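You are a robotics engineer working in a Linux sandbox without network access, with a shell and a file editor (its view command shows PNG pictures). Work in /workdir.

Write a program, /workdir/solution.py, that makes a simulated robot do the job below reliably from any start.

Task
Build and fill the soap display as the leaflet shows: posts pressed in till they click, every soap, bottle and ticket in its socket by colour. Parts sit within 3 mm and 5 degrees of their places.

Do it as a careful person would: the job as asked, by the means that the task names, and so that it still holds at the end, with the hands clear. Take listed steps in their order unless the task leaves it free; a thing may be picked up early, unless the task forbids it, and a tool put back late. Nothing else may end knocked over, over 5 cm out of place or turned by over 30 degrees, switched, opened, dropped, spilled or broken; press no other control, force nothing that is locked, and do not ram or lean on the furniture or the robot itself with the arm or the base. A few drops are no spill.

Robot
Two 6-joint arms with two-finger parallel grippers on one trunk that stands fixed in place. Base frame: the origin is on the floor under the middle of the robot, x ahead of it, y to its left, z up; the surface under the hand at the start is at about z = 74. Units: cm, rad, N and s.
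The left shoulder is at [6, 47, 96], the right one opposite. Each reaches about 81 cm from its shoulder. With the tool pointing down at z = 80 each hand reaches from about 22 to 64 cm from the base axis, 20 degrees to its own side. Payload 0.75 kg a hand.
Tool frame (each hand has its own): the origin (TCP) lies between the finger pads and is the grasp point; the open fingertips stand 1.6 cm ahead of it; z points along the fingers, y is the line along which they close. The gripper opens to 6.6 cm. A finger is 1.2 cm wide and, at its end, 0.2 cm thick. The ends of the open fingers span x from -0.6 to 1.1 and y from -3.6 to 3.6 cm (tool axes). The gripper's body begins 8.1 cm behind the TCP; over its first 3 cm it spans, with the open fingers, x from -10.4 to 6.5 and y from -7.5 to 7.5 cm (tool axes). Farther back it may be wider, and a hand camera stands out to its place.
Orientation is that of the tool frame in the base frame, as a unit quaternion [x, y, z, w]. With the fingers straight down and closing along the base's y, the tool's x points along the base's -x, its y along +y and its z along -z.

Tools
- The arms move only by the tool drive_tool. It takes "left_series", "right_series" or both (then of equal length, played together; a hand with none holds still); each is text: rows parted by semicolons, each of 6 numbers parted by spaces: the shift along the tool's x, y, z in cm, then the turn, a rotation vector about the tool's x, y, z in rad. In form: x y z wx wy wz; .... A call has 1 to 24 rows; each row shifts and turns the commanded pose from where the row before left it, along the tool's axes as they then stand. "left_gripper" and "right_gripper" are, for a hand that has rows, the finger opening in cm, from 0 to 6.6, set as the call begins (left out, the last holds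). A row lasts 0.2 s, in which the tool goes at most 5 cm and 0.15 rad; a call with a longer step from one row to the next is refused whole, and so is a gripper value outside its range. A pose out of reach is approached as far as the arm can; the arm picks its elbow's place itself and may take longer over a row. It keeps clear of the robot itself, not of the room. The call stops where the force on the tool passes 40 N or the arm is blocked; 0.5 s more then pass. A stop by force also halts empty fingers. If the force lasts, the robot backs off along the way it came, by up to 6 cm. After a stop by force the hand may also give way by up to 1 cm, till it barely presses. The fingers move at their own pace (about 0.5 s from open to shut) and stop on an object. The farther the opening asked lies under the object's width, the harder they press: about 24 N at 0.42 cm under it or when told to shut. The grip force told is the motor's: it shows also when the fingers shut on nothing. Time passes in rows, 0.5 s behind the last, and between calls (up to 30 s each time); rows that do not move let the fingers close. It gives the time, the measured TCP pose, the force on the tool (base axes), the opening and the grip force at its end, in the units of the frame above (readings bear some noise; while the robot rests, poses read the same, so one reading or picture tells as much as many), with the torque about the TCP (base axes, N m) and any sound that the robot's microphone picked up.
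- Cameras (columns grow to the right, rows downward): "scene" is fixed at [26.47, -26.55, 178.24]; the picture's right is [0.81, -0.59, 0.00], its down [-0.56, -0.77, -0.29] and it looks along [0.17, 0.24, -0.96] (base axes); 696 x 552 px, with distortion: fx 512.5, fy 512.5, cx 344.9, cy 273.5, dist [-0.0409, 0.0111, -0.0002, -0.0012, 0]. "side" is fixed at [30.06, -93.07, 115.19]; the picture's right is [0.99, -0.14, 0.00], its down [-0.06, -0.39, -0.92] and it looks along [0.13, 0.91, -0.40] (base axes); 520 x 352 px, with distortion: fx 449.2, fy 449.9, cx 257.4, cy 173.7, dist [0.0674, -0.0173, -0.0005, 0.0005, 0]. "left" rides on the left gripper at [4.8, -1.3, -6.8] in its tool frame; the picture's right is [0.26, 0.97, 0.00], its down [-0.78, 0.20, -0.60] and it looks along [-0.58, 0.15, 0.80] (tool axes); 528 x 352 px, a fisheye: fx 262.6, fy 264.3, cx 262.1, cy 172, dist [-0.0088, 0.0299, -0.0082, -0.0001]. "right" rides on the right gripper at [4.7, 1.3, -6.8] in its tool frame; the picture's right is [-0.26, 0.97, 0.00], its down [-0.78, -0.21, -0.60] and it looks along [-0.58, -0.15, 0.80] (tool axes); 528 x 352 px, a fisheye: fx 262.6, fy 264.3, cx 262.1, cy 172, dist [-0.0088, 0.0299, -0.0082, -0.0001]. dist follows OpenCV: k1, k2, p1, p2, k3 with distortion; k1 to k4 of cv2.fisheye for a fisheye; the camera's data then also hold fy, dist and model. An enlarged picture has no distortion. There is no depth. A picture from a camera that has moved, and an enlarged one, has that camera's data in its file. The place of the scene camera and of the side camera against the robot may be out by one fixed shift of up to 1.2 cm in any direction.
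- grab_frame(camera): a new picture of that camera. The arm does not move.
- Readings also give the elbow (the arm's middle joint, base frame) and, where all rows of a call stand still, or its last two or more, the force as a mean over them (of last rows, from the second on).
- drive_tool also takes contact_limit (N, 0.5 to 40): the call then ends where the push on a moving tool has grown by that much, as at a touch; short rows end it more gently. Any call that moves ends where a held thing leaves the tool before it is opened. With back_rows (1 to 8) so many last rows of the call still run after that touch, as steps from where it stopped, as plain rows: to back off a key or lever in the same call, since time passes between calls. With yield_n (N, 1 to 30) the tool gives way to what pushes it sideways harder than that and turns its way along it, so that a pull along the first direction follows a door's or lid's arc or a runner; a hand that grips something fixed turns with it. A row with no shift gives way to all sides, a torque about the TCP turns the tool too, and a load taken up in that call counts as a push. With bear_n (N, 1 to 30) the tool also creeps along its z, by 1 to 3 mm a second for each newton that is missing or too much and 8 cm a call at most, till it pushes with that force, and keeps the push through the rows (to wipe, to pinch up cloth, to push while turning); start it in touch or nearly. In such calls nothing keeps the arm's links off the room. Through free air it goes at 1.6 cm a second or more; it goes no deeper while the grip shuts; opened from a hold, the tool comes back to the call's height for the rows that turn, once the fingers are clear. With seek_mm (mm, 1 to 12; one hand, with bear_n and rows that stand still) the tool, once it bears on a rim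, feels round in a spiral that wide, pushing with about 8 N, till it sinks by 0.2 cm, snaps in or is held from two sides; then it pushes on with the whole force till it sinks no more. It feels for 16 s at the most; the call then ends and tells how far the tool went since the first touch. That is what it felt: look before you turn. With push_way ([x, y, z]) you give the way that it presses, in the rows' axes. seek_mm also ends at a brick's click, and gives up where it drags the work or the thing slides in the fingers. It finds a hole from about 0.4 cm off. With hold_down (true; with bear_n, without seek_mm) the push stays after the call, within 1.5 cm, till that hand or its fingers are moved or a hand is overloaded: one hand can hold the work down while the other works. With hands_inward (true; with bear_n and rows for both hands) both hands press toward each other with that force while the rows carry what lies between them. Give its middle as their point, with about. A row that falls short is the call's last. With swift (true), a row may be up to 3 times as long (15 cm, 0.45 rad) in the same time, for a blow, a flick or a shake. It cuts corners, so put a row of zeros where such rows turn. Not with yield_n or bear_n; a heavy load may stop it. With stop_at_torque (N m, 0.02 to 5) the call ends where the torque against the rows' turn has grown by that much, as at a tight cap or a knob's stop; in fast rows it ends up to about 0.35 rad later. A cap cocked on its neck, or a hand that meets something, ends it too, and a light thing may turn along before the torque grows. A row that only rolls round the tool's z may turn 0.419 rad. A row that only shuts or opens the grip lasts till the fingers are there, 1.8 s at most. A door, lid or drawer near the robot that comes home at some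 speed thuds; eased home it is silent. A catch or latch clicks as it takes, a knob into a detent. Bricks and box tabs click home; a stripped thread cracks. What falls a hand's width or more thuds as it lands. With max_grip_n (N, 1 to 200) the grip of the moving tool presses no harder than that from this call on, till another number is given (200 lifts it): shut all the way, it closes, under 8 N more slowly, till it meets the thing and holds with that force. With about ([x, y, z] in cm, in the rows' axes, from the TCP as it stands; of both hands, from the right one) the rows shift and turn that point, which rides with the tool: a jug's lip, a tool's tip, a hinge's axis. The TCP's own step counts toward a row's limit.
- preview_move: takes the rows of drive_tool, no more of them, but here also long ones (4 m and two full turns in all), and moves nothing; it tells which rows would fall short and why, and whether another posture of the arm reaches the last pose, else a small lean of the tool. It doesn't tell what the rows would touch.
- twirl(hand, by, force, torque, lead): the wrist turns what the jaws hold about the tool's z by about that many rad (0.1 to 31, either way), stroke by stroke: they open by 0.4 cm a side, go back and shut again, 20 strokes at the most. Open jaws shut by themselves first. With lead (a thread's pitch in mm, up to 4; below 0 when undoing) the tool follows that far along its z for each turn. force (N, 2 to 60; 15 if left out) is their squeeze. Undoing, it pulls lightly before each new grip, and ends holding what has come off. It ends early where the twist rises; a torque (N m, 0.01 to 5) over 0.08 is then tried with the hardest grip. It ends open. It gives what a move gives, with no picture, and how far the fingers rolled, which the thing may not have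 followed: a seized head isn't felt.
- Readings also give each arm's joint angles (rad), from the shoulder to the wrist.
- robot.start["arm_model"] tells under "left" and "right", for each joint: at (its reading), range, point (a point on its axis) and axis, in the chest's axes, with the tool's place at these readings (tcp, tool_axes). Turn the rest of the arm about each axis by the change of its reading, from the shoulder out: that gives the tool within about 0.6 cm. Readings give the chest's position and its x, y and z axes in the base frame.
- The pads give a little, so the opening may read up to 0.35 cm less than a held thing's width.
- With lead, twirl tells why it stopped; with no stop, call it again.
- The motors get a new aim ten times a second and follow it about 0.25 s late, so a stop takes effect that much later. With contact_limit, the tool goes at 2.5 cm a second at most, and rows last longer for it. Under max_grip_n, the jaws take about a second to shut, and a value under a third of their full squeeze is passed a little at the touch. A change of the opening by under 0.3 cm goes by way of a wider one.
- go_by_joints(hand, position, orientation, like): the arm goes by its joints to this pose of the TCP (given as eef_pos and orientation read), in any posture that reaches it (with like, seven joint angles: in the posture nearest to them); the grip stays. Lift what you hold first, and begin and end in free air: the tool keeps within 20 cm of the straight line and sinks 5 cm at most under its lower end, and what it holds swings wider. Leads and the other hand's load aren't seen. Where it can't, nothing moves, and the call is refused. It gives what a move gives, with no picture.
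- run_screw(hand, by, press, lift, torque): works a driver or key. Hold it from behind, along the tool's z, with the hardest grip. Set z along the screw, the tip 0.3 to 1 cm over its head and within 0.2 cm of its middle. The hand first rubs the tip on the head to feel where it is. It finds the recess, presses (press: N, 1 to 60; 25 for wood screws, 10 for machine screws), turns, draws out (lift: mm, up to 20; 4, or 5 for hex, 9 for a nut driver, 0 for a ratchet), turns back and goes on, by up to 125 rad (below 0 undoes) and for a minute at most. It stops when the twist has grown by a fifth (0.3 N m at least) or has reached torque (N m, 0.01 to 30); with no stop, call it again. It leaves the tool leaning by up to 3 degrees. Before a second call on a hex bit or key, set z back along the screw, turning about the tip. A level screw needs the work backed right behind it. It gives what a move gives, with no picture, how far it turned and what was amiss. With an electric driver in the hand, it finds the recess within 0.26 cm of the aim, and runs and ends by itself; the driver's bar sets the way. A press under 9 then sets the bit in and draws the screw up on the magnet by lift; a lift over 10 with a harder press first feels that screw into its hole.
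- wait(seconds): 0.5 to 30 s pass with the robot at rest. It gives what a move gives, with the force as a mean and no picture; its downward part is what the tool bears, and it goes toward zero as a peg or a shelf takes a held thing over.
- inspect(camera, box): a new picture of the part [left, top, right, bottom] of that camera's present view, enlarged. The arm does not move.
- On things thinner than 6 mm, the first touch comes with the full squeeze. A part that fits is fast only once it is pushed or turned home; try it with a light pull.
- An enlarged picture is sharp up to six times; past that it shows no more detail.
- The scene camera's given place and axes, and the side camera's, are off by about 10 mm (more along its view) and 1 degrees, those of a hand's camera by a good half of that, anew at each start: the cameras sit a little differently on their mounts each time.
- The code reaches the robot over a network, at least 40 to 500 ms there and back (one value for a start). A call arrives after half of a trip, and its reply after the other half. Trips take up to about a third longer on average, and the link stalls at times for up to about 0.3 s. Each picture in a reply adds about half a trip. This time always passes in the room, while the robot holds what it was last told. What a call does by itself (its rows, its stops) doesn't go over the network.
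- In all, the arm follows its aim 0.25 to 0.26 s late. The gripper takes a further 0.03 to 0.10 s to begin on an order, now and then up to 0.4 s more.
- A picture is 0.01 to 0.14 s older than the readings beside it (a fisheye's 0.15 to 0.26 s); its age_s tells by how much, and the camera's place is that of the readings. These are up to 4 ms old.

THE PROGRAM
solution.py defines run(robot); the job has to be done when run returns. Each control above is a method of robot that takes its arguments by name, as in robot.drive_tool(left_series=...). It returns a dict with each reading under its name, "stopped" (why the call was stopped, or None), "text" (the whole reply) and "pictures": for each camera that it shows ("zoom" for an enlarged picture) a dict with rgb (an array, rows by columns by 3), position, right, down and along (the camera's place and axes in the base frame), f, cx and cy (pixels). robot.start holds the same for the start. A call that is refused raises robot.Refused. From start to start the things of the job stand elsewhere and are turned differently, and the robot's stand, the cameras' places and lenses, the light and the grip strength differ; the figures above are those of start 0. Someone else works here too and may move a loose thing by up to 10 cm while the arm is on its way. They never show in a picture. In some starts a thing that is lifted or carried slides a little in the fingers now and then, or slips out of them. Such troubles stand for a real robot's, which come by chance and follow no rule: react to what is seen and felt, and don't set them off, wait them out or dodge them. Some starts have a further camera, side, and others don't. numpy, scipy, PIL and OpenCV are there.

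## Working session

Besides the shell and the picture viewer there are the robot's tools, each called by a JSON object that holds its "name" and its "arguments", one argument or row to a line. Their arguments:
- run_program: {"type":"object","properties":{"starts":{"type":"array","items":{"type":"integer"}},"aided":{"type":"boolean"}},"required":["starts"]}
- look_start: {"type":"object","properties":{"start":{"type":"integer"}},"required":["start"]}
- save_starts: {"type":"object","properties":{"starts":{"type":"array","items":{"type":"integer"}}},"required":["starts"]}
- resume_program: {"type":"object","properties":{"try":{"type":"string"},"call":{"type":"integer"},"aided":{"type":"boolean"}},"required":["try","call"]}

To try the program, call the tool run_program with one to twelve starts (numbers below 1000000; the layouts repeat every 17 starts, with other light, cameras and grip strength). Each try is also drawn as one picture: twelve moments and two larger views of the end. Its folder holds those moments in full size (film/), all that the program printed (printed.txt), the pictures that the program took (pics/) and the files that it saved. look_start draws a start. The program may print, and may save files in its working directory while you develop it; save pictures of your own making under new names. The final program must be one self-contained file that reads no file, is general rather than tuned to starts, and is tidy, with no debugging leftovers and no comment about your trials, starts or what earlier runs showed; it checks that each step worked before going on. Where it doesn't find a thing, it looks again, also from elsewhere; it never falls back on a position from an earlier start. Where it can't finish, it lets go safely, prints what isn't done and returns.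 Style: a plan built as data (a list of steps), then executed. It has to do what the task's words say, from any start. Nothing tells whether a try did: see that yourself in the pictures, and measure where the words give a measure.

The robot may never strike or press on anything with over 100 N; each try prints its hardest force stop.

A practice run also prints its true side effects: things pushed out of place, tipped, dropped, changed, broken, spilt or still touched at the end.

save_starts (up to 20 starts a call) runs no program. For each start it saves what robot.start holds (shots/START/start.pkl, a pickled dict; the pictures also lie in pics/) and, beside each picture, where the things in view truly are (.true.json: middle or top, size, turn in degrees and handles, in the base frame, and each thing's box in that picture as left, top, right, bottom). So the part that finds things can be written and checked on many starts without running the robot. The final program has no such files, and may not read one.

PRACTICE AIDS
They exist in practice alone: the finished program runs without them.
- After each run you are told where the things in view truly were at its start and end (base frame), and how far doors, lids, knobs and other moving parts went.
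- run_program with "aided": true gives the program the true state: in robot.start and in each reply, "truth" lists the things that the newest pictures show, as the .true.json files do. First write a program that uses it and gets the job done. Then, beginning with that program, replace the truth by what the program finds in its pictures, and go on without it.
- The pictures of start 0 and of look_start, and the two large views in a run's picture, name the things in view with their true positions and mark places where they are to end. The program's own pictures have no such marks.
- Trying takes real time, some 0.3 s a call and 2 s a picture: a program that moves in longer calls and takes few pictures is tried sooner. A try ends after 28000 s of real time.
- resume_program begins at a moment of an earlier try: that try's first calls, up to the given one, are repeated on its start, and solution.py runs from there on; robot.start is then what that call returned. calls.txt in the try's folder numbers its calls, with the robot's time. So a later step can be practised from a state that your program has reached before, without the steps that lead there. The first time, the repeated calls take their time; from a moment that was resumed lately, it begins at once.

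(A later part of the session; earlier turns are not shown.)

```bash
cd /workdir && cat src/f_arm.py src/g_plan.py
```

```text
# ---------------------------------------------------------------- one arm

class Trouble(Exception):
    """A step did not go as it should."""


class NoWay(Trouble):
    """An arm cannot get to where it should."""


def line(A, B, pace):
    """Poses from A (left out) to B, `pace` cm apart at most."""
    step = gap(A, B)
    count = max(1, math.ceil(max(norm(step[:3]) / pace, norm(step[3:]) / min(0.1, 0.06 * pace))))
    return [nudged(A, step * (i + 1) / count) for i in range(count)]


class Arm:
    """Moves one arm by true tool poses, allowing for its calibration, its sag and its joints' friction."""

    SAG = np.array([0, 2.4, 1.9, 16, 8, 35]) / 1000  # rad for each N m of weight
    GIVE = np.array([5, 3.6, 2.6, 15, 9, 35]) / 1000  # rad for each N m that a joint exerts
    STICK = np.array([3.5, 0, 4.5, 2.5, 2.5, 3.5]) / 1000  # rad by which a moving joint trails
    STICK_BY_LOAD = np.array([0, 1.4, 0, 0, 0, 0]) / 1000
    PARKED = np.array([-0.9, 0, 1.5, 0, 1.5, 0])

    def __init__(self, robot, side):
        self.robot, self.side = robot, side
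        start = robot.start
        chest = pose(start["chest position"], np.transpose(start["chest axes"]))
        self.chain = self.nominal = Chain(start["arm_model"][side], chest)
        self.sounds = ""
        self.read(start)
        self.aim = self.nominal.forward(self.q)
        self.lens = View(start["pictures"][side])
        self.mount = self.nominal_mount = inv(self.aim) @ self.lens.T
        self.held = self.in_hand = self.held_width = None

    def __repr__(self):
        return f"{self.side} arm"

    def read(self, reply):
        """Take in a reply; the joint angles are sharpened by the finer reading of the tool's pose."""
        values = {key[len(self.side) + 1:]: value for key, value in reply.items() if key.startswith(self.side)}
        T = pose(values["eef_pos"], Rotation.from_quat(values["orientation"]).as_matrix())
        q = np.array(values["joint angles"], float)[JOINTS]
        weights = np.repeat([0.07, 0.7], 3)
        J = self.nominal.jacobian(q) * weights[:, None]
        self.q = q + np.linalg.solve(J.T @ J + np.eye(6), J.T @ (weights * gap(self.nominal.forward(q), T)))
        self.opening, self.force = values["gripper_width"], np.array(values["ft_force"], float)
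        self.sounds += reply.get("heard") or ""

    def heard(self, reply):
        """Take in the reply to a move, and object if the move was cut short or the load is gone."""
        self.read(reply)
        thing = self.held
        if reply.get("stopped"):
            self.aim = self.nominal.forward(self.q)
        if thing:
            thing.T = self.tool() @ self.in_hand
            if self.opening < 0.6 * self.held_width:
                self.held = None
                raise Trouble(f"the {thing} has slipped out of the fingers")
        if reply.get("stopped"):
            raise Trouble(f"the {self} was stopped ({reply['stopped']})")

    def tool(self):
        return self.chain.forward(self.q)

    def parked(self):
        return np.abs(self.q - self.PARKED).max() < 0.1

    def boxes(self, q=None):
        upper, fore, tool = self.chain.frames(self.q if q is None else q)
        parts = [(upper, UPPER_ARM_BOX), (fore, FOREARM_BOX)] + [(tool, b) for b in hand_boxes(self.opening)]
        return [(frame @ T, half) for frame, (T, half) in parts]

    def camera(self, q, errors):
        return self.nominal.with_errors(errors).forward(q) @ self.nominal_mount @ nudged(np.eye(4), errors[12:])

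    def calibrate(self, postures, cameras):
        """Find the errors of joints, mounting and camera from the camera poses seen in some postures."""
        def misfit(errors):
            return np.r_[(gap(self.camera(postures, errors), cameras) / SIGHTING).ravel(), errors / ARM_ERRORS]
        errors = least_squares(misfit, np.zeros(18), x_scale=ARM_ERRORS, loss="soft_l1").x
        errors = least_squares(misfit, errors, x_scale=ARM_ERRORS, loss="cauchy", f_scale=4).x
        self.chain, self.mount = self.nominal.with_errors(errors), self.nominal_mount @ nudged(np.eye(4), errors[12:])

    def view(self, points=None):
        """A picture by the hand's camera, enlarged round some points if these are given."""
        if points is None:
            picture = self.robot.grab_frame(camera=self.side)["pictures"][self.side]
        else:
            self.lens.T = self.tool() @ self.mount
            picture = self.robot.inspect(camera=self.side, box=self.lens.frame_round(points, self.lens.size.min()))["pictures"]["zoom"]
        view = View(picture, self.lens.grey)
        self.q = self.q + np.linalg.lstsq(self.nominal.jacobian(self.q), gap(
            self.nominal.forward(self.q), view.T @ inv(self.nominal_mount)), rcond=1e-3)[0]
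        view.T = self.tool() @ self.mount
        view.hidden_by = [(self.tool() @ T, half) for T, half in finger_boxes(self.opening)]
        return view

    def lead(self, q, way):
        """The command under which the joints, moving along `way`, come to rest at q."""
        weight = self.nominal.weight(q)
        return q - self.SAG * weight + (self.STICK + self.STICK_BY_LOAD * np.abs(weight)) * np.tanh(way / 0.002)

    def swing(self, q):
        """Go straight through joint space."""
        command = self.lead(q, q - self.q)
        aim = self.nominal.forward(command)
        try:
            self.heard(self.robot.go_by_joints(
                hand=self.side, position=aim[:3, 3].tolist(), like=np.insert(command, 2, 0).tolist(),
                orientation=Rotation.from_matrix(aim[:3, :3]).as_quat().tolist()))
            self.aim = aim
        except self.robot.Refused:
            log("refused swing", self.q, q)
            steps = np.linspace(self.lead(self.q, q - self.q), command, 2 + int(np.abs(q - self.q).max() / 0.07))
            self.drive(self.nominal.forward(steps[1:]))

    def drive(self, aims, opening=None, **options):
        """Send commanded poses as rows."""
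        if opening is not None:
            options[f"{self.side}_gripper"] = float(np.clip(opening, 0, 6.6))
        rows = []
        for aim in aims:
            for part in line(self.aim, aim, 4.8):
                rows.append(" ".join(f"{v:.6f}" for v in gap(np.eye(4), inv(self.aim) @ part)))
                self.aim = part
        for first in range(0, len(rows), 24):
            self.heard(self.robot.drive_tool(**{f"{self.side}_series": ";".join(rows[first:first + 24])}, **options))

    def glide(self, poses, rest=True, push=0, **options):
        """Pass through tool poses, one each row, pressing down with `push` N; at rest the command eases off."""
        q, commands = self.q, []
        for T in poses:
            q, before = self.chain.nearest(T, q), q
            commands.append(self.lead(q, q - before) - push / 100 * self.GIVE * self.chain.jacobian(q)[2])
        if rest:
            commands += [commands[-1], self.lead(q, 0)]
        self.drive(self.nominal.forward(np.array(commands)), **options)

    def move(self, T, pace=2.0, **options):
        self.glide(line(self.tool(), T, pace), **options)

    def settle(self, T, within, tries=3):
        for _ in range(tries):
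            if norm(gap(self.tool(), T)[:3]) < within:
                return
            self.move(T)

    def grip(self, opening, **options):
        self.drive([self.aim] * 2, opening, **options)


ARM_ERRORS = np.array([0.02] * 3 + [0.07] * 3 + [1.8] * 3 + [0.02] * 3 + [0.8] * 3 + [0.012] * 3)
SIGHTING = np.repeat([0.06, 0.002], 3)


# ---------------------------------------------------------------- choosing grips and paths

PAD = np.array([0, 0, 1.1])  # where the fingers touch, in the tool's frame
Grip = namedtuple("Grip", "T width cost")  # the tool's pose in the part's frame
Stance = namedtuple("Stance", "cost hold q")  # hold: the grip's T, turned by one of the part's symmetries

# for each kind: the axis along which the fingers close, the width there, the places to touch (x, y and z values, the
# best first), how far the hand may lean (degrees), and a cost
HOLDS = {
    "base": [(EY, 3.92, (COLUMNS[::2], [-6.24], [-0.3]), 50, 0), (EX, 1.22, ([-13.9, 13.9], [SOAP_ROW], [-0.3]), 20, 0)],
    "support": [(EY, 5.2, ([-0.45, 0.45], [0], [3.0, 3.8, 4.6]), 130, 0), (EY, 3.2, ([-0.45, 0.45], [0], [6.4]), 110, 3),
                (EZ, 5.5, ([-0.45, 0.45], [-2.5, 2.5], [2.75]), 180, 3)],
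    "shelf": [(EY, 5.2, ([0], [0], [0.9, 1.2]), 80, 0), (EY, 5.2, ([-2.5, 2.5], [0], [0.9, 1.2]), 80, 2)],
    "post": [(EX, 1.6, ([0], [-0.3, 0.3], [10.5, 12, 14]), 130, 0), (EY, 1.4, ([-0.3, 0.3], [0], [10.5, 12, 14]), 130, 0)],
    "header": [(EY, 0.6, ([0], [0], [4.8, 5.7]), 90, 0), (EY, 0.6, ([-2.5, 2.5], [0], [4.8, 5.7]), 90, 2)],
    "bottle": [(EX, 3.2, ([0], [0], [4.4, 5.4]), 110, 0)],
    "soap": [(EX, 4.0, ([0], [-0.45, 0, 0.45], [4.4, 5.0, 5.5]), 110, 0), (EY, 2.6, ([0], [0], [4.4, 5.2]), 110, 0)],
    "ticket": [(EX, 3.3, ([0], [0], [2.2, 2.6]), 110, 0), (EY, 0.5, ([0], [0], [2.2, 2.6]), 110, 0),
               (EX, 3.3, ([0], [-0.45, 0.45], [2.2]), 130, 4)],
}
LIFT = 4.0
SPREAD_TO_TAKE, SPREAD_TO_LEAVE = 1.5, 0.6


def grips_for(kind):
    grips, own = [], stacked(Thing(kind, None, np.eye(4)).boxes())
    for axis, width, places, lean, cost in HOLDS[kind]:
        for *point, sign, angle in itertools.product(*places, (1, -1), np.radians(np.arange(-lean, lean + 1, 10))):
            y, z = sign * axis, rot(axis * angle) @ (EX if axis[2] else -EZ)
            R = np.c_[np.cross(y, z), y, z]
            grips.append(Grip(pose(point - R @ PAD, R), width, cost + 2 * (point[2] - places[2][0]) / own[1][0, 2]))
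    grips = Grip(*map(np.array, zip(*grips)))
    palm, halves = stacked(PALM_BOXES + [CAMERA_BOX])
    return pick_row(grips, clearance(grips.T[:, None] @ palm, halves, own) > 0.4)


def pick_row(table, index):
    return type(table)(*(column[index] for column in table))


GRIPS = {kind: grips_for(kind) for kind in HOLDS}


def symmetries(kind):
    return pose(R=about_z(np.arange(0, 6.2, {"bottle": math.pi / 9, "base": 2 * math.pi}.get(kind, math.pi))))


def backed_off(T, by):
    return T @ pose(-by * EZ)


def stand_off(T, by=4.5):
    """A tool pose on the way to or from a grip: the last stretch is vertical, the one before runs along the fingers."""
    return shifted(backed_off(T, by), 1.2 * EZ)


def effort(chain, T):
    """The strain of working at tool poses, with room to lift and to back off, and the better posture for each."""
    q = chain.postures(T)
    cost = chain.strain(q)
    for other in (shifted(T, LIFT * EZ), stand_off(T)):
        beside = chain.postures(other)
        cost = cost + 0.3 * chain.strain(beside) + np.where(np.abs(beside - q).max(-1) < 0.9, 0, np.inf)
    better = cost.argmin(-1)[..., None]
    return np.take_along_axis(cost, better, -1)[..., 0], np.take_along_axis(q, better[..., None], -2)[..., 0, :]


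def crowding(T, openings, obstacles):
    """The cost of the hand's nearness to obstacles at tool poses and on its ways in and out."""
    cost = np.zeros(len(T))
    for opening in np.unique(openings):
        fingers, palm = finger_boxes(min(opening, 6.6)), PALM_BOXES + [CAMERA_BOX]
        for (local, halves), least, ample in ((stacked(palm), 0.3, 2.0), (stacked(fingers), 0.1, 0.7)):
            room = np.where((openings == opening) & np.isfinite(cost), ample, 0)
            for at in (T, stand_off(T), shifted(T, LIFT * EZ), stand_off(T, 1.5)):
                open_ = room > least
                if open_.any():
                    room[open_] = np.minimum(room[open_], clearance(at[open_, None] @ local, halves, obstacles, ample))
            cost += np.where(openings == opening, np.where(room > least, 2 * excess(room, ample, least), np.inf), 0)
    return cost


def stances(arm, kind, T, grips, spread_, obstacles):
    """For each grip, the best way in which an arm can hold a part that lies at T."""
    holds = symmetries(kind)[:, None] @ grips.T
    cost, q = effort(arm.chain, T @ holds)
    ok = np.isfinite(cost) & ((T @ holds)[..., 2, 2] < 0.2)
    cost[~ok] = np.inf
    cost[ok] += crowding(T @ holds[ok], np.broadcast_to(grips.width + spread_, ok.shape)[ok], obstacles)
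    ok = np.isfinite(cost)
    if ok.any():
        room = clearance(arm.chain.frames(q[ok])[1][:, None] @ FOREARM_BOX[0], FOREARM_BOX[1], obstacles)
        cost[ok] += np.where(room > 1.0, excess(room, 3.0, 1.5), np.inf)
    best, each = cost.argmin(0), np.arange(cost.shape[1])
    return Stance(cost[best, each], holds[best, each], q[best, each])


class Router:
    """Finds joint-space ways for an arm, and what it holds, round obstacles."""

    SWEEP = np.array([70, 70, 50, 25, 25, 14])  # cm that the arm's parts move for a rad of each joint

    def __init__(self, arm, obstacles, margin):
        self.chain, self.obstacles, self.margin = arm.chain, obstacles, margin
        load = arm.held.boxes(arm.in_hand) if arm.held else []
        self.local, halves = stacked(finger_hulls(arm.opening) + PALM_BOXES + [CAMERA_BOX] + load)
        self.halves = np.vstack([UPPER_ARM_BOX[1], FOREARM_BOX[1], halves])

    def room(self, q):
        upper, fore, tool = (frame[:, None] for frame in self.chain.frames(q))
        poses = np.concatenate([upper @ UPPER_ARM_BOX[0], fore @ FOREARM_BOX[0], tool @ self.local], 1)
        return clearance(poses, self.halves, self.obstacles, self.margin + 0.1)

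    def clear(self, a, b):
        q = np.linspace(a, b, 3 + int(norm((b - a) * self.SWEEP) / 1.5))
        tcp = self.chain.forward(q)[:, :3, 3]
        if np.linalg.norm(tcp - np.linspace(tcp[0], tcp[-1], len(q)), axis=1).max() > 16 or \
                tcp[:, 2].min() < min(tcp[0, 2], tcp[-1, 2]) - 3.5:
            return False
        needed = np.full(len(q), self.margin)
        for end, room in self.ends:
            needed = np.minimum(needed, room - 0.2 + 0.1 * np.linalg.norm((q - end) * self.SWEEP, axis=1))
        return all(np.all(self.room(q[first::3]) >= needed[first::3]) for first in range(3))

    def stops(self, start, goal, count, random):
        """Postures to pass through: above and behind both ends, and between them."""
        ends = np.array([start, goal])[random.integers(2, size=count)]
        T = self.chain.forward(ends)
        T = shifted(T, random.uniform(0, 20, (count, 1)) * EZ - random.uniform(0, 12, (count, 1)) * T[:, :3, 2]
                    + random.uniform(0, 0.25, (count, 1)) * (self.chain.root[:3, 3] - T[:, :3, 3]) * [1, 1, 0])
        near = np.array([self.chain.nearest(*pair) for pair in zip(T, ends)])
        between = near + random.uniform(0, 1, (count, 1)) * (near[::-1] - near) + random.normal(size=(count, 6)) * 8 / self.SWEEP
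        q = np.vstack([near, between])
        q = q[(self.chain.room(q) > 0.08) & (np.abs(q[:, 4]) > 0.15)]
        return q[self.room(q) > self.margin] if len(q) else q

    def route(self, start, goal):
        """The postures of a short way: the shortest path through random stops, its legs checked only when used."""
        self.ends = list(zip((start, goal), self.room(np.array([start, goal]))))
        if self.clear(start, goal):
            return [goal]
        for count in (30, 120):
            nodes = np.vstack([start, goal, self.stops(start, goal, count, np.random.default_rng(count))])
            lengths = np.linalg.norm((nodes[:, None] - nodes) * self.SWEEP, axis=2) + 20
            checked = set()
            for _ in range(12 * count):
                distance, before = dijkstra(lengths, indices=0, return_predecessors=True)
                if np.isinf(distance[1]):
                    break
                path = [1]
                while path[0]:
                    path.insert(0, before[path[0]])
                for leg in zip(path, path[1:]):
                    if leg not in checked and not self.clear(*nodes[list(leg)]):
                        lengths[leg] = lengths[leg[::-1]] = np.inf
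                        break
                    checked.add(leg)
                else:
                    return list(nodes[path[1:]])
        return None
```

```bash
cd /workdir && cat src/h_bench.py src/j_work.py
```

```text
# ---------------------------------------------------------------- what is known of the bench

COLOURS = ["pink", "yellow", "green", "blue", "purple"]  # the leaflet's order, from the left
IN_HOLDER = TABLE + 0.4

# what to look for, large things first: kind, paint, and how it is laid out
INVENTORY = ([("leaflet", "white", rot(-0.53 * EX), TABLE + 1), ("base", "wood", UPRIGHT, TABLE),
              ("shelf", "wood", UPRIGHT, TABLE), ("header", "teal", UPRIGHT, IN_HOLDER)]
             + [("support", "wood", ON_SIDE, TABLE)] * 2
             + [("soap", colour, UPRIGHT, TABLE) for colour in COLOURS]
             + [("bottle", colour, UPRIGHT, TABLE) for colour in ("orange", "orange", "white", "white")]
             + [("post", "white", ON_FACE, TABLE)] * 2 + [("rack", "dark", UPRIGHT, TABLE)]
             + [("ticket", colour, UPRIGHT, IN_HOLDER) for colour in COLOURS])


def on_its_level(thing, shift, turn):
    """The covariance of a thing that may lie somewhat shifted and turned, but neither higher nor tilted."""
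    return spread([shift, shift, 0.02], [0.002, 0.002, turn], pose(thing.middle()), thing.T[:3, 3])


class SceneCamera:
    def __init__(self, robot):
        self.robot = robot
        self.whole = View(robot.start["pictures"]["scene"])

    def picture(self, frame=None):
        if frame is None:
            view = View(self.robot.grab_frame(camera="scene")["pictures"]["scene"], self.whole.grey)
        else:
            view = View(self.robot.inspect(camera="scene", box=frame)["pictures"]["zoom"], self.whole.grey)
        view.T = self.whole.T
        return view

    def close_up(self, points):
        """An enlarged picture round some points, or None where they are out of view."""
        if self.whole.shows(self.whole.project(points)).mean() < 0.5:
            return None
        return self.picture(self.whole.frame_round(points, self.whole.size))

    def overview(self):
        """The whole view, sharpened where the arms can reach."""
        tiles = [(x, y, TABLE) + CORNERS * (12, 16, 0) for x in (34, 58) for y in (-32, 0, 32)]
        return Overview([view for view in [self.picture(), *map(self.close_up, tiles)] if view])


class Bench:
    def __init__(self, robot):
        self.scene = SceneCamera(robot)
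        self.things, self.missing, self.clutter, self.seated = [], [], [], {}

    def all(self, kind):
        return [thing for thing in self.things if thing.kind == kind]

    def lookalikes(self, thing):
        return [other for other in self.things
                if other is not thing and (other.kind == "leaflet" or set(other.paints) & set(thing.paints))]

    def survey(self):
        """Find everything, and the scene camera's true height and tilt."""
        top = self.scene.overview()
        self.things, self.missing = [], []
        for kind, paint, R, level in INVENTORY:
            thing = Thing(kind, paint)
            where = top.seen & ~top.covered(self.lookalikes(thing))
            if kind == "ticket":
                where &= top.covered(self.all("rack"), 2.5)
            found = top.match(thing, [(R, level)], where & ((top.x < 82) | (kind == "leaflet")))
            if found and found[0][0] > 0.15:
                thing.T = found[0][1]
                self.things.append(thing)
            elif kind in ("leaflet", "base", "header", "rack"):
                raise Trouble(f"the {thing} is not to be seen")
            else:
                thing.T = self.base.T
                self.missing.append(thing)
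            if kind == "base":
                self.base = thing
                self.level_camera(top)
        header, = self.all("header")
        free = {thing: on_its_level(thing, 0.5, 0.08) for thing in self.things}
        free.update({top: spread([0.01, 0.01, 1], [0.02, 0.02, 1e-4]), self.things[0]: spread(1.5, 0.1)})
        Fit([top], self.things, free, self.things, reaches=(9, 5, 3))
        self.things.append(Thing("stand", "dark", shifted(header.T, (TABLE - IN_HOLDER) * EZ)))
        straight_down = pose(self.scene.whole.T[:3, 3], np.c_[-EY, -EX, -EZ])
        self.scene.whole.T, self.scene.whole.grey = top.T @ inv(straight_down) @ self.scene.whole.T, top.grey
        self.top = top
        corners = np.vstack([thing.corners() for thing in self.things[1:]])
        self.near_edge, self.left_edge = corners[:, 0].min(), corners[:, 1].max()
        self.clutter = top.clutter(top.seen & ~top.covered(self.things, 1.5) & (top.x > self.near_edge)
                                   & (top.x < 78) & (top.y < self.left_edge))
        for thing in self.all("support"):
            if thing.T[1, 2] > 0:  # its ends look alike; the one on the right counts as its top
                thing.T = turned(thing.T, math.pi * EZ, thing.middle())
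        for thing in self.all("post"):
            self.tell_ends(thing, self.scene.close_up(thing.corners()), on_its_level(thing, 0.4, 0.04))

    def locate(self, views, thing, covariance):
        """Adjust a thing to some pictures; give the share of its contour that they bear out."""
        priors = {body: body.T for body in (thing, *views)}
        free = {view: spread(0.08, 0.002) for view in views if len(views) > 1}
        search(thing, covariance, contours(views, [thing], self.things))
        fit = Fit(views, [thing], {thing: covariance, **free}, self.things, priors)
        if not isinstance(views[0], Overview): snap(fit, views, "s")
        for view in views:
            view.T = priors[view]
        return fit.support(thing)[0]

    def locate_display(self, views, shift, turn):
        search(self.base, on_its_level(self.base, shift, turn), contours(views, self.display(), self.things))
        self.follow_base()
        share = self.locate(views, self.base, on_its_level(self.base, 0.2, 0.02))
        self.follow_base()
        return share

    def guesses(self, top, thing):
        """For each place where an overview may show a missing part, the poses in which it could lie there."""
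        last, levels = thing.T, {TABLE} | {round(part.corners()[:, 2].max(), 1) for part in (self.base, *self.all("shelf"))}
        where = top.seen & ~top.covered(self.lookalikes(thing)) & (np.hypot(top.x - 40, top.y / 1.5) < 42)
        found = top.match(thing, list(itertools.product(RESTS[thing.kind], levels)), where, 40)
        poses = [T for score, T in found if score > 0.2] + [last] + [self.base.T @ pose(step.seat) for step in PLAN
                                                                    if (step.kind, step.paint) == (thing.kind, thing.paint)]
        local, halves = stacked(thing.boxes(np.eye(4)))
        poses = [T for T in poses if -1.5 < clearance(T @ local, halves, stacked(self.obstacles())) < 0.6]
        for _ in range(3):
            if poses:
                places = top.project([apply(T, thing.shape.blocks[0][0]) for T in poses])
                here = np.linalg.norm(places - places[0], axis=1) < 4 * top.SCALE
                yield list(itertools.compress(poses, here))
                poses = list(itertools.compress(poses, ~here))

    def lose(self, thing):
        self.things.remove(thing)
        self.seated.pop(thing, None)
        self.missing.append(thing)

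    def done(self):
        """The seated parts, each with its step."""
        return [(thing, step) for step in PLAN for thing, T in self.seated.items() if np.allclose(T[:3, 3], step.seat)]

    def tell_ends(self, thing, view, covariance):
        """Fit a thing as it was found and turned end for end, and keep the better fit."""
        fits = []
        for thing.T in (thing.T, turned(thing.T, math.pi * EZ, (thing.corners().max(0) + thing.corners().min(0)) / 2)):
            fits.append((self.locate([view], thing, covariance), thing.T))
        thing.T = max(fits, key=lambda fit: fit[0])[1]
        log("ends", thing, [round(float(f[0]), 2) for f in fits], thing.T[:3, 2])

    def level_camera(self, top):
        """Take the camera's height from the size in which it shows the base."""
        self.tell_ends(self.base, top, spread([0.6, 0.6, 2], [0.01, 0.01, 0.05]))
        rise = (TABLE + 2.2 - self.base.T[2, 3]) * EZ
        top.T, self.base.T = shifted(top.T, rise), pose(self.base.T[:3, 3] + rise, about_z(heading(self.base.T[:3, 0])))

    def display(self):
        return [self.base, *self.seated]

    def loose(self):
        return [thing for thing in self.things if thing.kind in HOLDS and thing not in self.display()]

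    def standing(self, but=()):
        return self.clutter + [b for thing in self.things if thing not in but for b in thing.boxes()]

    def obstacles(self, but=()):
        table = box((15, 120), (-150, 70), (TABLE - 20, TABLE - 0.15))
        trunk = box((-15, 13), (-30, 30), (TABLE - 20, TABLE + 22))
        return [table, trunk] + self.standing(but)

    def overhang(self, thing, poses):
        """How far a thing at these poses would stand out of the part of the table on which the kit was laid."""
        corners = poses[..., :3, :3] @ thing.corners(np.eye(4)).T + poses[..., :3, 3:]
        return np.maximum(self.near_edge - corners[..., 0, :].min(-1), corners[..., 1, :].max(-1) - self.left_edge)

    @contextlib.contextmanager
    def imagined(self):
        """Whatever is changed within is put back afterwards."""
        poses, seated = [thing.T for thing in self.things], dict(self.seated)
        try:
            yield
        finally:
            self.seated = seated
            for thing, T in zip(self.things, poses):
                thing.T = T

    def follow_base(self):
        for thing, T in self.seated.items():
            thing.T = self.base.T @ T


# ---------------------------------------------------------------- moving about and looking

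class Worker:
    def __init__(self, robot):
        self.robot = robot
        self.arms = [Arm(robot, "left"), Arm(robot, "right")]
        self.bench = Bench(robot)
        self.planner = Planner(self.arms, self.bench)

    def other(self, arm):
        return self.arms[arm is self.arms[0]]

    def travel(self, arm, q, margin=2.5):
        """Go to a posture by a free way; the other arm withdraws if it has to."""
        other = self.other(arm)
        for attempt, least in enumerate(margin * np.array([1, 0.6, 0.6, 0.3])):
            crowded = attempt == 2 or Router(arm, stacked(other.boxes()), 3.0).room(q[None]) < 3.0
            if crowded and not other.held and q is not arm.PARKED:
                self.park(other)
            route = Router(arm, stacked(self.bench.obstacles(but=[arm.held]) + other.boxes()), least).route(arm.q, q)
            if route:
                for stop in route:
                    arm.swing(stop)
                return
            log("no route", arm, least, arm.q, q)
        raise NoWay(f"the {arm} finds no free way")

    def park(self, *arms):
        for arm in arms or sorted(self.arms, key=lambda one: -one.tool()[2, 3]):
            if not arm.parked():
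                self.travel(arm, arm.PARKED)

    def lookouts(self, arm, count):
        """Postures from which the hand's camera sees the parts, chosen to tell most about the arm's errors."""
        random, tries = np.random.default_rng(0), 1500
        marks = [thing.middle() for kind in ("base", "base", "shelf", "post", "rack") for thing in self.bench.all(kind)]
        turn = about_z(random.uniform(0, 7, tries))
        R = turn @ about_y(math.pi - random.uniform(0, 1.3, tries)) @ about_z(random.uniform(0, 7, tries)) @ arm.mount[:3, :3]
        eyes = np.array(marks)[random.integers(len(marks), size=tries)] - random.uniform(24, 34, (tries, 1)) * R[..., 2]
        T = (pose(eyes, R) @ inv(arm.mount))
        q = arm.chain.postures(T[(R[:, 2, 2] < -0.55) & (T[:, 2, 3] > TABLE + 15) & (T[:, 0, 3] > 27)]).reshape(-1, 6)
        q = q[(arm.chain.strain(q) < 2.5) & (q[:, 0] < 1.3)]
        q = q[Router(arm, stacked(self.bench.obstacles()), 6.0).room(q) > 6.0]
        seen = arm.camera(q, np.zeros(18))
        J = np.stack([gap(seen, arm.camera(q, 0.01 * step)) / SIGHTING / 0.01 for step in np.diag(ARM_ERRORS)], -1)
        known, told, chosen = np.eye(18), J.transpose(0, 2, 1) @ J, []
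        for _ in range(count):
            chosen.append(np.argmax(np.linalg.slogdet(known + told)[1]))
            known = known + told[chosen[-1]]
        return sorted(q[chosen], key=lambda posture: posture[3])

    def calibrate(self):
        """Picture the parts from many postures; adjust parts and cameras together; fit each arm's errors."""
        bench, shots = self.bench, {}
        marks = [thing for thing in bench.things if thing.kind in ("base", "shelf", "support", "header", "soap", "post")]

        def register(view, covariance):
            prior = view.T
            search(view, covariance, contours([view], marks, bench.things))
            return Fit([view], marks, {view: covariance}, bench.things, {view: prior}).support(view)

        def fit_arms():
            for arm_ in self.arms:
                own = [(q_, view.T) for view, (by, q_) in shots.items() if by is arm_ and view in good]
                if len(own) < 4:
                    raise Trouble(f"the camera of the {arm_} does not make out the parts")
                arm_.calibrate(*map(np.array, zip(*own)))

        for arm in self.arms:
            for q in self.lookouts(arm, 9):
                self.travel(arm, q, 5.0)
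                arm.grip(6.6)
                view = arm.view()
                shots[view] = arm, arm.q
            self.park(arm)
            arm.lens.grey = np.median([view.grey for view, (by, _) in shots.items() if by is arm], axis=0)
        for shift, turn in ((1.5, 0.05), (0.4, 0.015)):
            good = []
            for view, (arm, q) in shots.items():
                view.T = arm.chain.forward(q) @ arm.mount
                share, count = register(view, spread(shift, turn))
                if share > 0.5 and count > 80:
                    good.append(view)
            fit_arms()
        before = bench.top.T
        free = {view: spread(1, 0.03) for view in [*good, bench.top]}
        free.update({thing: on_its_level(thing, 0.2, 0.03) for thing in marks})
        fit = Fit([*good, bench.top], marks, free, bench.things, reaches=(5, 3))
        log("bundle", [round(float(fit.support(v)[0]), 2) for v in good], gap(before, bench.top.T))
        fit_arms()
        log("cal", np.round([norm(gap(arm.chain.forward(q) @ arm.mount, view.T)[:3]) for view, (arm, q) in shots.items()], 2))
        bench.scene.whole.T = bench.top.T @ inv(before) @ bench.scene.whole.T
```

```bash
cd /workdir && cat src/i_planner.py
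```

```text
# ---------------------------------------------------------------- the leaflet's steps, and how to bring them within reach

# seat: the part's place in the base's frame; into: the kind of part that has its socket; depth: that socket's
Step = namedtuple("Step", "kind paint seat into depth")

PLAN = ([Step("support", "wood", (x, y, 0), "base", 1.1) for x, y in SUPPORT_SLOTS]
        + [Step("shelf", "wood", (0, 2.6, 5.5), "support", 1.1)]
        + [Step("post", "white", (x, y, 0), "base", 1.2) for x, y in POST_HOLES]
        + [Step("header", "teal", (0, 6.6, 19.3), "post", 2.2)]
        + [Step("bottle", paint, (x, 2.6, 6.1), "shelf", 1.2) for x, paint in zip(BOTTLE_WELLS, ("orange", "white", "white", "orange"))]
        + [Step("soap", paint, (x, SOAP_ROW, -1.2), "base", 1.2) for x, paint in zip(COLUMNS, COLOURS)]
        + [Step("ticket", paint, (x, TICKET_ROW, -1.2), "base", 1.2) for x, paint in zip(COLUMNS, COLOURS)])

# the base is slid to one place for each of these; the header would creep along its forks if it were slid later
STAGES = [("support", "shelf"), ("post", "header", "bottle", "soap", "ticket")]

Transfer = namedtuple("Transfer", "cost arm thing goal width take put step", defaults=[None])
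Demand = namedtuple("Demand", "arm holds costs")  # tool poses in some frame, any one of which would do
Stroke = namedtuple("Stroke", "arm grip q path blockers")  # the poses through which the base slides; things in its way
Shift = namedtuple("Shift", "estimate spent strokes end")
STROKE_COST, ASIDE_COST, RELAY_COST, UNDONE_COST = 4.0, 5.0, 8.0, 50.0
MOVABLE = ("soap", "bottle", "support", "post", "shelf")  # these may be put aside, in this order
RELAY_COSTS = {"shelf": 20.0, "header": np.inf, "ticket": 14.0}  # these lack room, or hardly stand


def demand(arm, holds, costs):
    """Of the holds with a finite cost, the cheapest for each orientation of the hand."""
    holds, costs = holds.reshape(-1, 4, 4), np.broadcast_to(costs, holds.shape[:-2]).ravel()
    order = np.argsort(costs)[:np.isfinite(costs).sum()]
    order = order[np.unique(np.rint(50 * holds[order, :3, :2]).astype(int).reshape(-1, 6), axis=0, return_index=True)[1]]
    return Demand(arm, holds[order], costs[order])


def least_cost(demands, frames):
    """For each frame, the cost of the easiest way to meet one of the demands there."""
    best = np.full(len(frames), np.inf)
    for arm, holds, costs in demands:
        wrists = (frames[:, :3] @ backed_off(holds, arm.chain.hand)[:, :, 3].T) - arm.chain.root[:3, 3:]
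        span = np.linalg.norm(wrists, axis=1) / (arm.chain.upper + arm.chain.fore)
        likely = np.argsort(costs + excess(span, 0.8, 0.93) + 100 * (span > 0.98), axis=1)[:, :6]
        frame, rank = np.nonzero(np.take_along_axis(span, likely, 1) < 0.98)
        hold = likely[frame, rank]
        np.minimum.at(best, frame, costs[hold] + effort(arm.chain, frames[frame] @ holds[hold])[0])
    return best


def arcs(points, angles, lengths):
    """How the base slides, in its own frame, when it is pulled at these points in these directions."""
    turns = np.outer(points[:, 0] * np.sin(angles) - points[:, 1] * np.cos(angles), lengths) / 13.0 ** 2
    chords = about_z(angles[:, None] + turns / 2)[..., 0] * (lengths * np.sinc(turns / 2 / math.pi))[..., None]
    return pose(chords, about_z(turns))


class Planner:
    def __init__(self, arms, bench):
        self.arms, self.bench, self.random = arms, bench, np.random.default_rng(0)
        self.grips = dict(GRIPS)

    def shun(self, kind, hold):
        """Make the grips that resemble one which has failed dearer."""
        grips = self.grips[kind]
        alike = ((symmetries(kind)[:, None] @ grips.T)[..., :3, 2] @ hold[:3, 2]).max(0) > 0.97
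        self.grips[kind] = grips._replace(cost=grips.cost + alike)

    def parts_for(self, step):
        return [thing for thing in self.bench.loose() if (thing.kind, thing.paint) == (step.kind, step.paint)]

    def stances(self, thing, T, spread_, gone=(), extra=()):
        obstacles = stacked([*self.bench.obstacles(but=[thing, *gone]), *extra])
        return [stances(arm, thing.kind, T, GRIPS[thing.kind], spread_, obstacles) for arm in self.arms]

    def transfer(self, thing, goal, takes=None, puts=None):
        """The easiest way to carry a thing to a goal in one grip; its cost is infinite where there is none."""
        grips, ways = self.grips[thing.kind], []
        takes, puts = takes or self.stances(thing, thing.T, SPREAD_TO_TAKE), puts or self.stances(thing, goal, SPREAD_TO_LEAVE)
        for arm, take, put in zip(self.arms, takes, puts):
            cost = grips.cost + take.cost + put.cost
            best = cost.argmin()
            ways.append(Transfer(cost[best], arm, thing, goal, grips.width[best], pick_row(take, best), pick_row(put, best)))
        return min(ways, key=lambda way: way.cost)

    def spots(self, thing, keep_out, count=9000):
        """Free places for a thing, and a cost for each that grows with its neighbours' nearness."""
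        bench, random = self.bench, self.random
        rests = [thing.T[:3, :3]] if thing.kind in ("support", "post", "shelf") else [UPRIGHT, thing.T[:3, :3]]
        rests = np.array([thing.resting(squared_up(R), np.zeros(2)) for R in rests])[random.integers(len(rests), size=count)]
        places, turns = random.uniform((20, -40, 0), (62, 45, 0), (count, 3)), random.uniform(0, 2 * math.pi, count)
        places[::3], turns[::3] = random.normal(thing.middle() * (1, 1, 0), (8, 5, 0), (count // 3, 3)), random.normal(0, 0.2, count // 3)
        for shelf in bench.all("shelf") * (thing.kind == "support"):  # lying between the arms, it serves as a table too
            places[:300] = apply(shelf.T, random.uniform((-8, 0, 1.8), (8, 0, 1.8), (300, 3))) - TABLE * EZ
        poses = pose(places, about_z(turns)) @ rests
        local, halves = stacked(thing.boxes(np.eye(4)))
        room = clearance(poses[:, None] @ local, halves, stacked(bench.standing(but=[thing]) + list(keep_out)), 6.0)
        room[(places[:, 2] > 1) & (room > -0.3)] = 4.0
        free = (room > 1.2) & (bench.overhang(thing, poses) < 0.5)
        return poses[free], excess(room[free], 6.0, 2.5)

    def detour(self, thing, puts=None, keep_out=(), to_come=()):
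        """The easiest transfer to a free spot, from which a second one reaches the stances `puts`, if given."""
        grips, (spots, cost) = self.grips[thing.kind], self.spots(thing, keep_out)
        takes = self.stances(thing, thing.T, SPREAD_TO_TAKE)
        holds = symmetries(thing.kind)[:, None] @ grips.T
        hope = cost + sum(least_cost([demand(arm, holds, grips.cost + end.cost) for arm, end in zip(self.arms, ends)], spots)
                          for ends in (takes, puts or takes))
        ways = []
        for i in np.argsort(hope)[:min(40, np.isfinite(hope).sum())]:
            there = self.stances(thing, spots[i], SPREAD_TO_TAKE, extra=to_come)
            first = self.transfer(thing, spots[i], takes, there)
            total = cost[i] + first.cost + self.transfer(thing, None, there, puts or takes).cost
            if np.isfinite(total):
                ways.append(first._replace(cost=total))
                if len(ways) == 4:
                    break
        return min(ways, key=lambda way: way.cost, default=Transfer(np.inf, None, thing, thing.T, 0, None, None))

    def next_move(self, step):
        """The transfer to make next for a step: its part to its seat or to a handier spot, or a neighbour out of the way."""
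        goal, parts = self.bench.base.T @ pose(step.seat), self.parts_for(step)
        puts = self.stances(parts[0], goal, SPREAD_TO_LEAVE)
        ways = [self.transfer(part, goal, puts=puts)._replace(step=step) for part in parts]
        if min(way.cost for way in ways) > RELAY_COST:
            extra = RELAY_COSTS.get(step.kind, RELAY_COST) - 4
            ways += [way._replace(cost=way.cost + extra) for way in (self.detour(part, puts) for part in parts)]
        if np.isinf(min(way.cost for way in ways)) and np.isinf(self.grip_cost(parts[0])):
            near = [other for other in self.neighbours(parts[0], 10.0) if other not in parts and other.kind != "header"]
            if np.isfinite(self.grip_cost(parts[0], near)):
                for other in near:
                    way = self.detour(other, keep_out=[(T, half + 10) for T, half in parts[0].boxes()])
                    ways.append(way._replace(cost=way.cost + min(self.grip_cost(parts[0], [other]), 20)))
        return min(ways, key=lambda way: way.cost)

    def neighbours(self, thing, within):
        return [other for other in self.bench.loose()
                if other is not thing and clearance(*stacked(other.boxes()), stacked(thing.boxes()), within) < within]

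    def grip_cost(self, thing, gone=()):
        return min(take.cost.min() for take in self.stances(thing, thing.T, SPREAD_TO_TAKE, gone))

    def outlook(self, steps, shift):
        """For each part that a shift would sweep or hem in: the stances at its seat, and the display by then."""
        bench = self.bench
        wanted = {thing: (None, []) for stroke in shift.strokes for thing in stroke.blockers}
        with bench.imagined():
            bench.base.T = shift.end
            for step in steps:
                bench.follow_base()
                cost, part = min(((self.grip_cost(part), part) for part in self.parts_for(step)), key=lambda pair: pair[0])
                if part in wanted or part.kind in MOVABLE and cost > RELAY_COST and self.grip_cost(part, bench.display()) < cost - 3:
                    wanted[part] = (self.stances(part, bench.base.T @ pose(step.seat), SPREAD_TO_LEAVE),
                                    [b for thing in bench.display() for b in thing.boxes()])
                bench.seated[part] = pose(step.seat)
        return wanted

    def clear_and_slide(self, steps, shift):
        """Imagine a shift's strokes, with the parts in its way put aside as soon as they can be; None if they cannot."""
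        bench, actions, wanted = self.bench, [], self.outlook(steps, shift)
        yard = [(pose(shift.end[:3, 3]), np.array([30, 19, 5]))]
        for i, stroke in enumerate([*shift.strokes, None]):
            swept = [b for later in shift.strokes[i:] for T in later.path[::-2] for b in bench.base.boxes(T)]
            for thing in sorted(wanted, key=lambda part: MOVABLE.index(part.kind)):
                (puts, to_come), keep_out = wanted[thing], swept + yard * (thing.kind in ("soap", "bottle"))
                move = self.detour(thing, puts, keep_out, to_come)
                if np.isinf(move.cost) and puts:
                    move = self.detour(thing, None, keep_out, to_come)
                if np.isfinite(move.cost):
                    actions.append(move)
                    thing.T = move.goal
                    del wanted[thing]
                elif stroke and thing in stroke.blockers:
                    log("  stuck", thing, i)
                    return None
            if stroke:
                actions.append(stroke)
                bench.base.T = stroke.path[-1]
                bench.follow_base()
        return actions

    def rehearse(self, steps, limit):
        """Imagine some steps and give their cost; one that cannot be done counts much."""
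        bench, cost = self.bench, 0
        for step in itertools.takewhile(lambda _: cost < limit, steps):
            own = 0
            for _ in range(3):
                move = self.next_move(step)
                move.thing.T, own = move.goal, own + move.cost
                if move.step or np.isinf(own):
                    break
            cost += min(own if move.step else np.inf, UNDONE_COST * (2 if step is steps[0] else 1))
            bench.seated[move.thing if move.step else self.parts_for(step)[0]] = pose(step.seat)
            bench.follow_base()
        return cost

    def arrangement(self, steps):
        """The transfers and strokes that bring the base to where some steps are easiest, their own trouble counted."""
        best, least, tried = [], np.inf, []
        for shift in sorted(self.shifts(steps), key=lambda other: other.estimate):
            if len(tried) == 14 or 1.2 * shift.estimate + 2 > least:
                break
            if not shift.strokes or all(norm(gap(shift.end, other) / np.repeat([3.5, 0.25], 3)) > 1 for other in tried):
                tried.append(shift.end)
                with self.bench.imagined():
                    actions = self.clear_and_slide(steps, shift)
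                    if actions is None:
                        continue
                    cost = shift.spent + sum(ASIDE_COST + 0.2 * move.cost for move in actions if isinstance(move, Transfer))
                    cost += self.rehearse(steps, least - cost)
                log("  rehearsed", shift.end[:2, 3], math.degrees(heading(shift.end[:3, 0])), [getattr(a, "thing", a.arm.side[0]) for a in actions], shift.estimate, cost)
                if cost < least:
                    best, least = actions, cost
        return best

    def display_boxes(self, seated):
        """The table and the seated parts, in the base's frame."""
        return [box((-60, 60), (-60, 60), (-9, -2.35))] + [b for thing, T in seated.items() for b in thing.boxes(T)]

    def demands(self, steps):
        """For each step, the tool poses in the base's frame that would seat its part; then those that slide it on."""
        seated = dict(self.bench.seated)
        for step in steps:
            grips = self.grips[step.kind]
            takes = {thing: np.array([take.cost for take in self.stances(thing, thing.T, SPREAD_TO_TAKE, seated)])
                     for thing in self.parts_for(step) if thing not in seated}
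            thing = min(takes, key=lambda part: takes[part].min())
            holds = pose(step.seat) @ symmetries(step.kind)[:, None] @ grips.T
            cost, down = np.full(holds.shape[:2], np.inf), holds[..., 2, 2] < 0.2
            cost[down] = crowding(holds[down], np.broadcast_to(grips.width + SPREAD_TO_LEAVE, down.shape)[down],
                                  stacked(self.display_boxes(seated) + self.bench.base.boxes(np.eye(4))))
            relay = RELAY_COSTS.get(step.kind, RELAY_COST) + min(takes[thing].min(), RELAY_COST)
            yield [demand(arm, holds, cost + grips.cost + np.minimum(take, relay)) for arm, take in zip(self.arms, takes[thing])]
            seated[thing] = pose(step.seat)
        if len(seated) < len(PLAN):
            grips = self.base_grips(seated)
            yield [demand(arm, grips.T, grips.cost) for arm in self.arms]

    def base_grips(self, seated):
        grips, around = self.grips["base"], stacked(self.display_boxes(seated))
        return grips._replace(cost=grips.cost + 0.5 * crowding(grips.T, grips.width + SPREAD_TO_TAKE, around))

    def pulls(self, arm, frames, grips, around):
        """Random strokes from some poses of the base: (index of the pose, grips, postures, paths, cost at each point)."""
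        origin, grips = self.random.integers(len(frames), size=12000), pick_row(grips, self.random.integers(len(grips.T), size=12000))
        cost, q = effort(arm.chain, frames[origin] @ grips.T)
        keep = np.flatnonzero(cost + grips.cost < 5)[:min(2500, 700 * len(frames))]
        origin, grips, cost, q = origin[keep], pick_row(grips, keep), cost[keep], q[keep]
        lengths = np.arange(0, 21, 1.25)
        paths = frames[origin, None] @ arcs((grips.T @ pose(PAD))[:, :3, 3], self.random.uniform(0, 2 * math.pi, len(q)), lengths)
        tools = paths @ grips.T[:, None]
        postures = arm.chain.postures(tools)
        postures = postures[np.arange(len(q)), :, np.abs(postures[:, 0] - q[:, None]).sum(-1).argmin(-1)]
        smooth = np.abs(np.diff(postures, axis=1, prepend=postures[:, :1])).max(-1) < 0.5
        local, halves = stacked(PALM_BOXES + [CAMERA_BOX] + finger_hulls(3.0)[1:])
        smooth[:, ::2] &= clearance(tools[:, ::2, None] @ local, halves, around, 0.3) > 0.2
        strain = np.maximum.accumulate(np.where(smooth, arm.chain.strain(postures), np.inf), axis=1)
        return origin, grips, q, paths, STROKE_COST + (grips.cost + 0.3 * cost)[:, None] + 0.5 * strain + 0.04 * lengths

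    def shifts(self, steps):
        """Ways to slide the base, each with an estimate of what it and some steps after it would cost."""
        bench, demands, grips = self.bench, list(self.demands(steps)), self.base_grips(self.bench.seated)
        movable = [thing for thing in bench.loose() if thing.kind in MOVABLE]
        strip = [box((0, bench.near_edge + 6), (-60, 60), (TABLE, TABLE + 1)) for thing in movable if thing.kind == "shelf"]
        around, fixed = stacked(bench.standing(bench.display())), stacked(bench.standing(bench.display() + movable) + strip)
        (slab, half), = bench.base.boxes(np.eye(4))

        def too_near(paths, obstacles):
            room = clearance(paths[:, :, None] @ slab, half + 20 * EZ, obstacles, 1.6)
            return np.logical_or.accumulate(room < np.minimum(1.5, room[:, :1] - 0.1 + 0.12 * np.arange(room.shape[1])), axis=1)

        def total(frames, spent, limit):
            spent = spent + excess(bench.overhang(bench.base, frames), 0.5, 2.0)
            for step_demands in demands:
                hopeful = spent < limit
                spent[hopeful] += np.minimum(least_cost(step_demands, frames[hopeful]),
                                             UNDONE_COST * (2 if step_demands is demands[0] else 1))
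            return spent

        frames, spent, moved, ways = bench.base.T[None], np.zeros(1), np.zeros((1, len(movable)), bool), [[]]
        found, known = [Shift(total(frames, spent, np.inf)[0], 0, [], bench.base.T)], {}
        for _ in range(6):
            reached, limit = {}, min(shift.estimate for shift in found) + 15
            for arm in self.arms:
                origin, held, q, paths, cost = self.pulls(arm, frames, grips, around)
                cost[too_near(paths, fixed) | np.logical_or.accumulate(bench.overhang(bench.base, paths) > 5, axis=1)] = np.inf
                swept = np.zeros((*cost.shape, len(movable)), bool)
                for thing in movable:
                    room_for_it = self.neighbours(thing, 8.0) if thing.kind == "shelf" else []
                    together = [other is thing or other in room_for_it and other.kind in ("soap", "bottle") for other in movable]
                    swept[..., together] |= too_near(paths, stacked(thing.boxes()))[..., None]
                swept &= ~moved[origin, None]
                cost += spent[origin, None] + ASIDE_COST * swept.sum(-1)
                cells = np.rint(np.dstack([paths[..., :2, 3] / 2, np.arctan2(paths[..., 1, 0], paths[..., 0, 0]) / 0.14])).tolist()
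                for i, j in np.argwhere(cost < limit - len(steps)).tolist():
                    cell = tuple(cells[i][j])
                    if j > 1 and cost[i, j] < known.get(cell, np.inf):
                        stroke = Stroke(arm, pick_row(held, i), q[i], paths[i, :j + 1], list(itertools.compress(movable, swept[i, j])))
                        known[cell] = cost[i, j]
                        reached[cell] = paths[i, j], cost[i, j], moved[origin[i]] | swept[i, j], ways[origin[i]] + [stroke]
            if not reached:
                break
            *columns, ways = zip(*reached.values())
            frames, spent, moved = map(np.array, columns)
            found += [Shift(estimate, spent[i] - ASIDE_COST * moved[i].sum(), ways[i], frames[i])
                      for i, estimate in enumerate(total(frames, spent, limit)) if estimate < limit]
        return found
```

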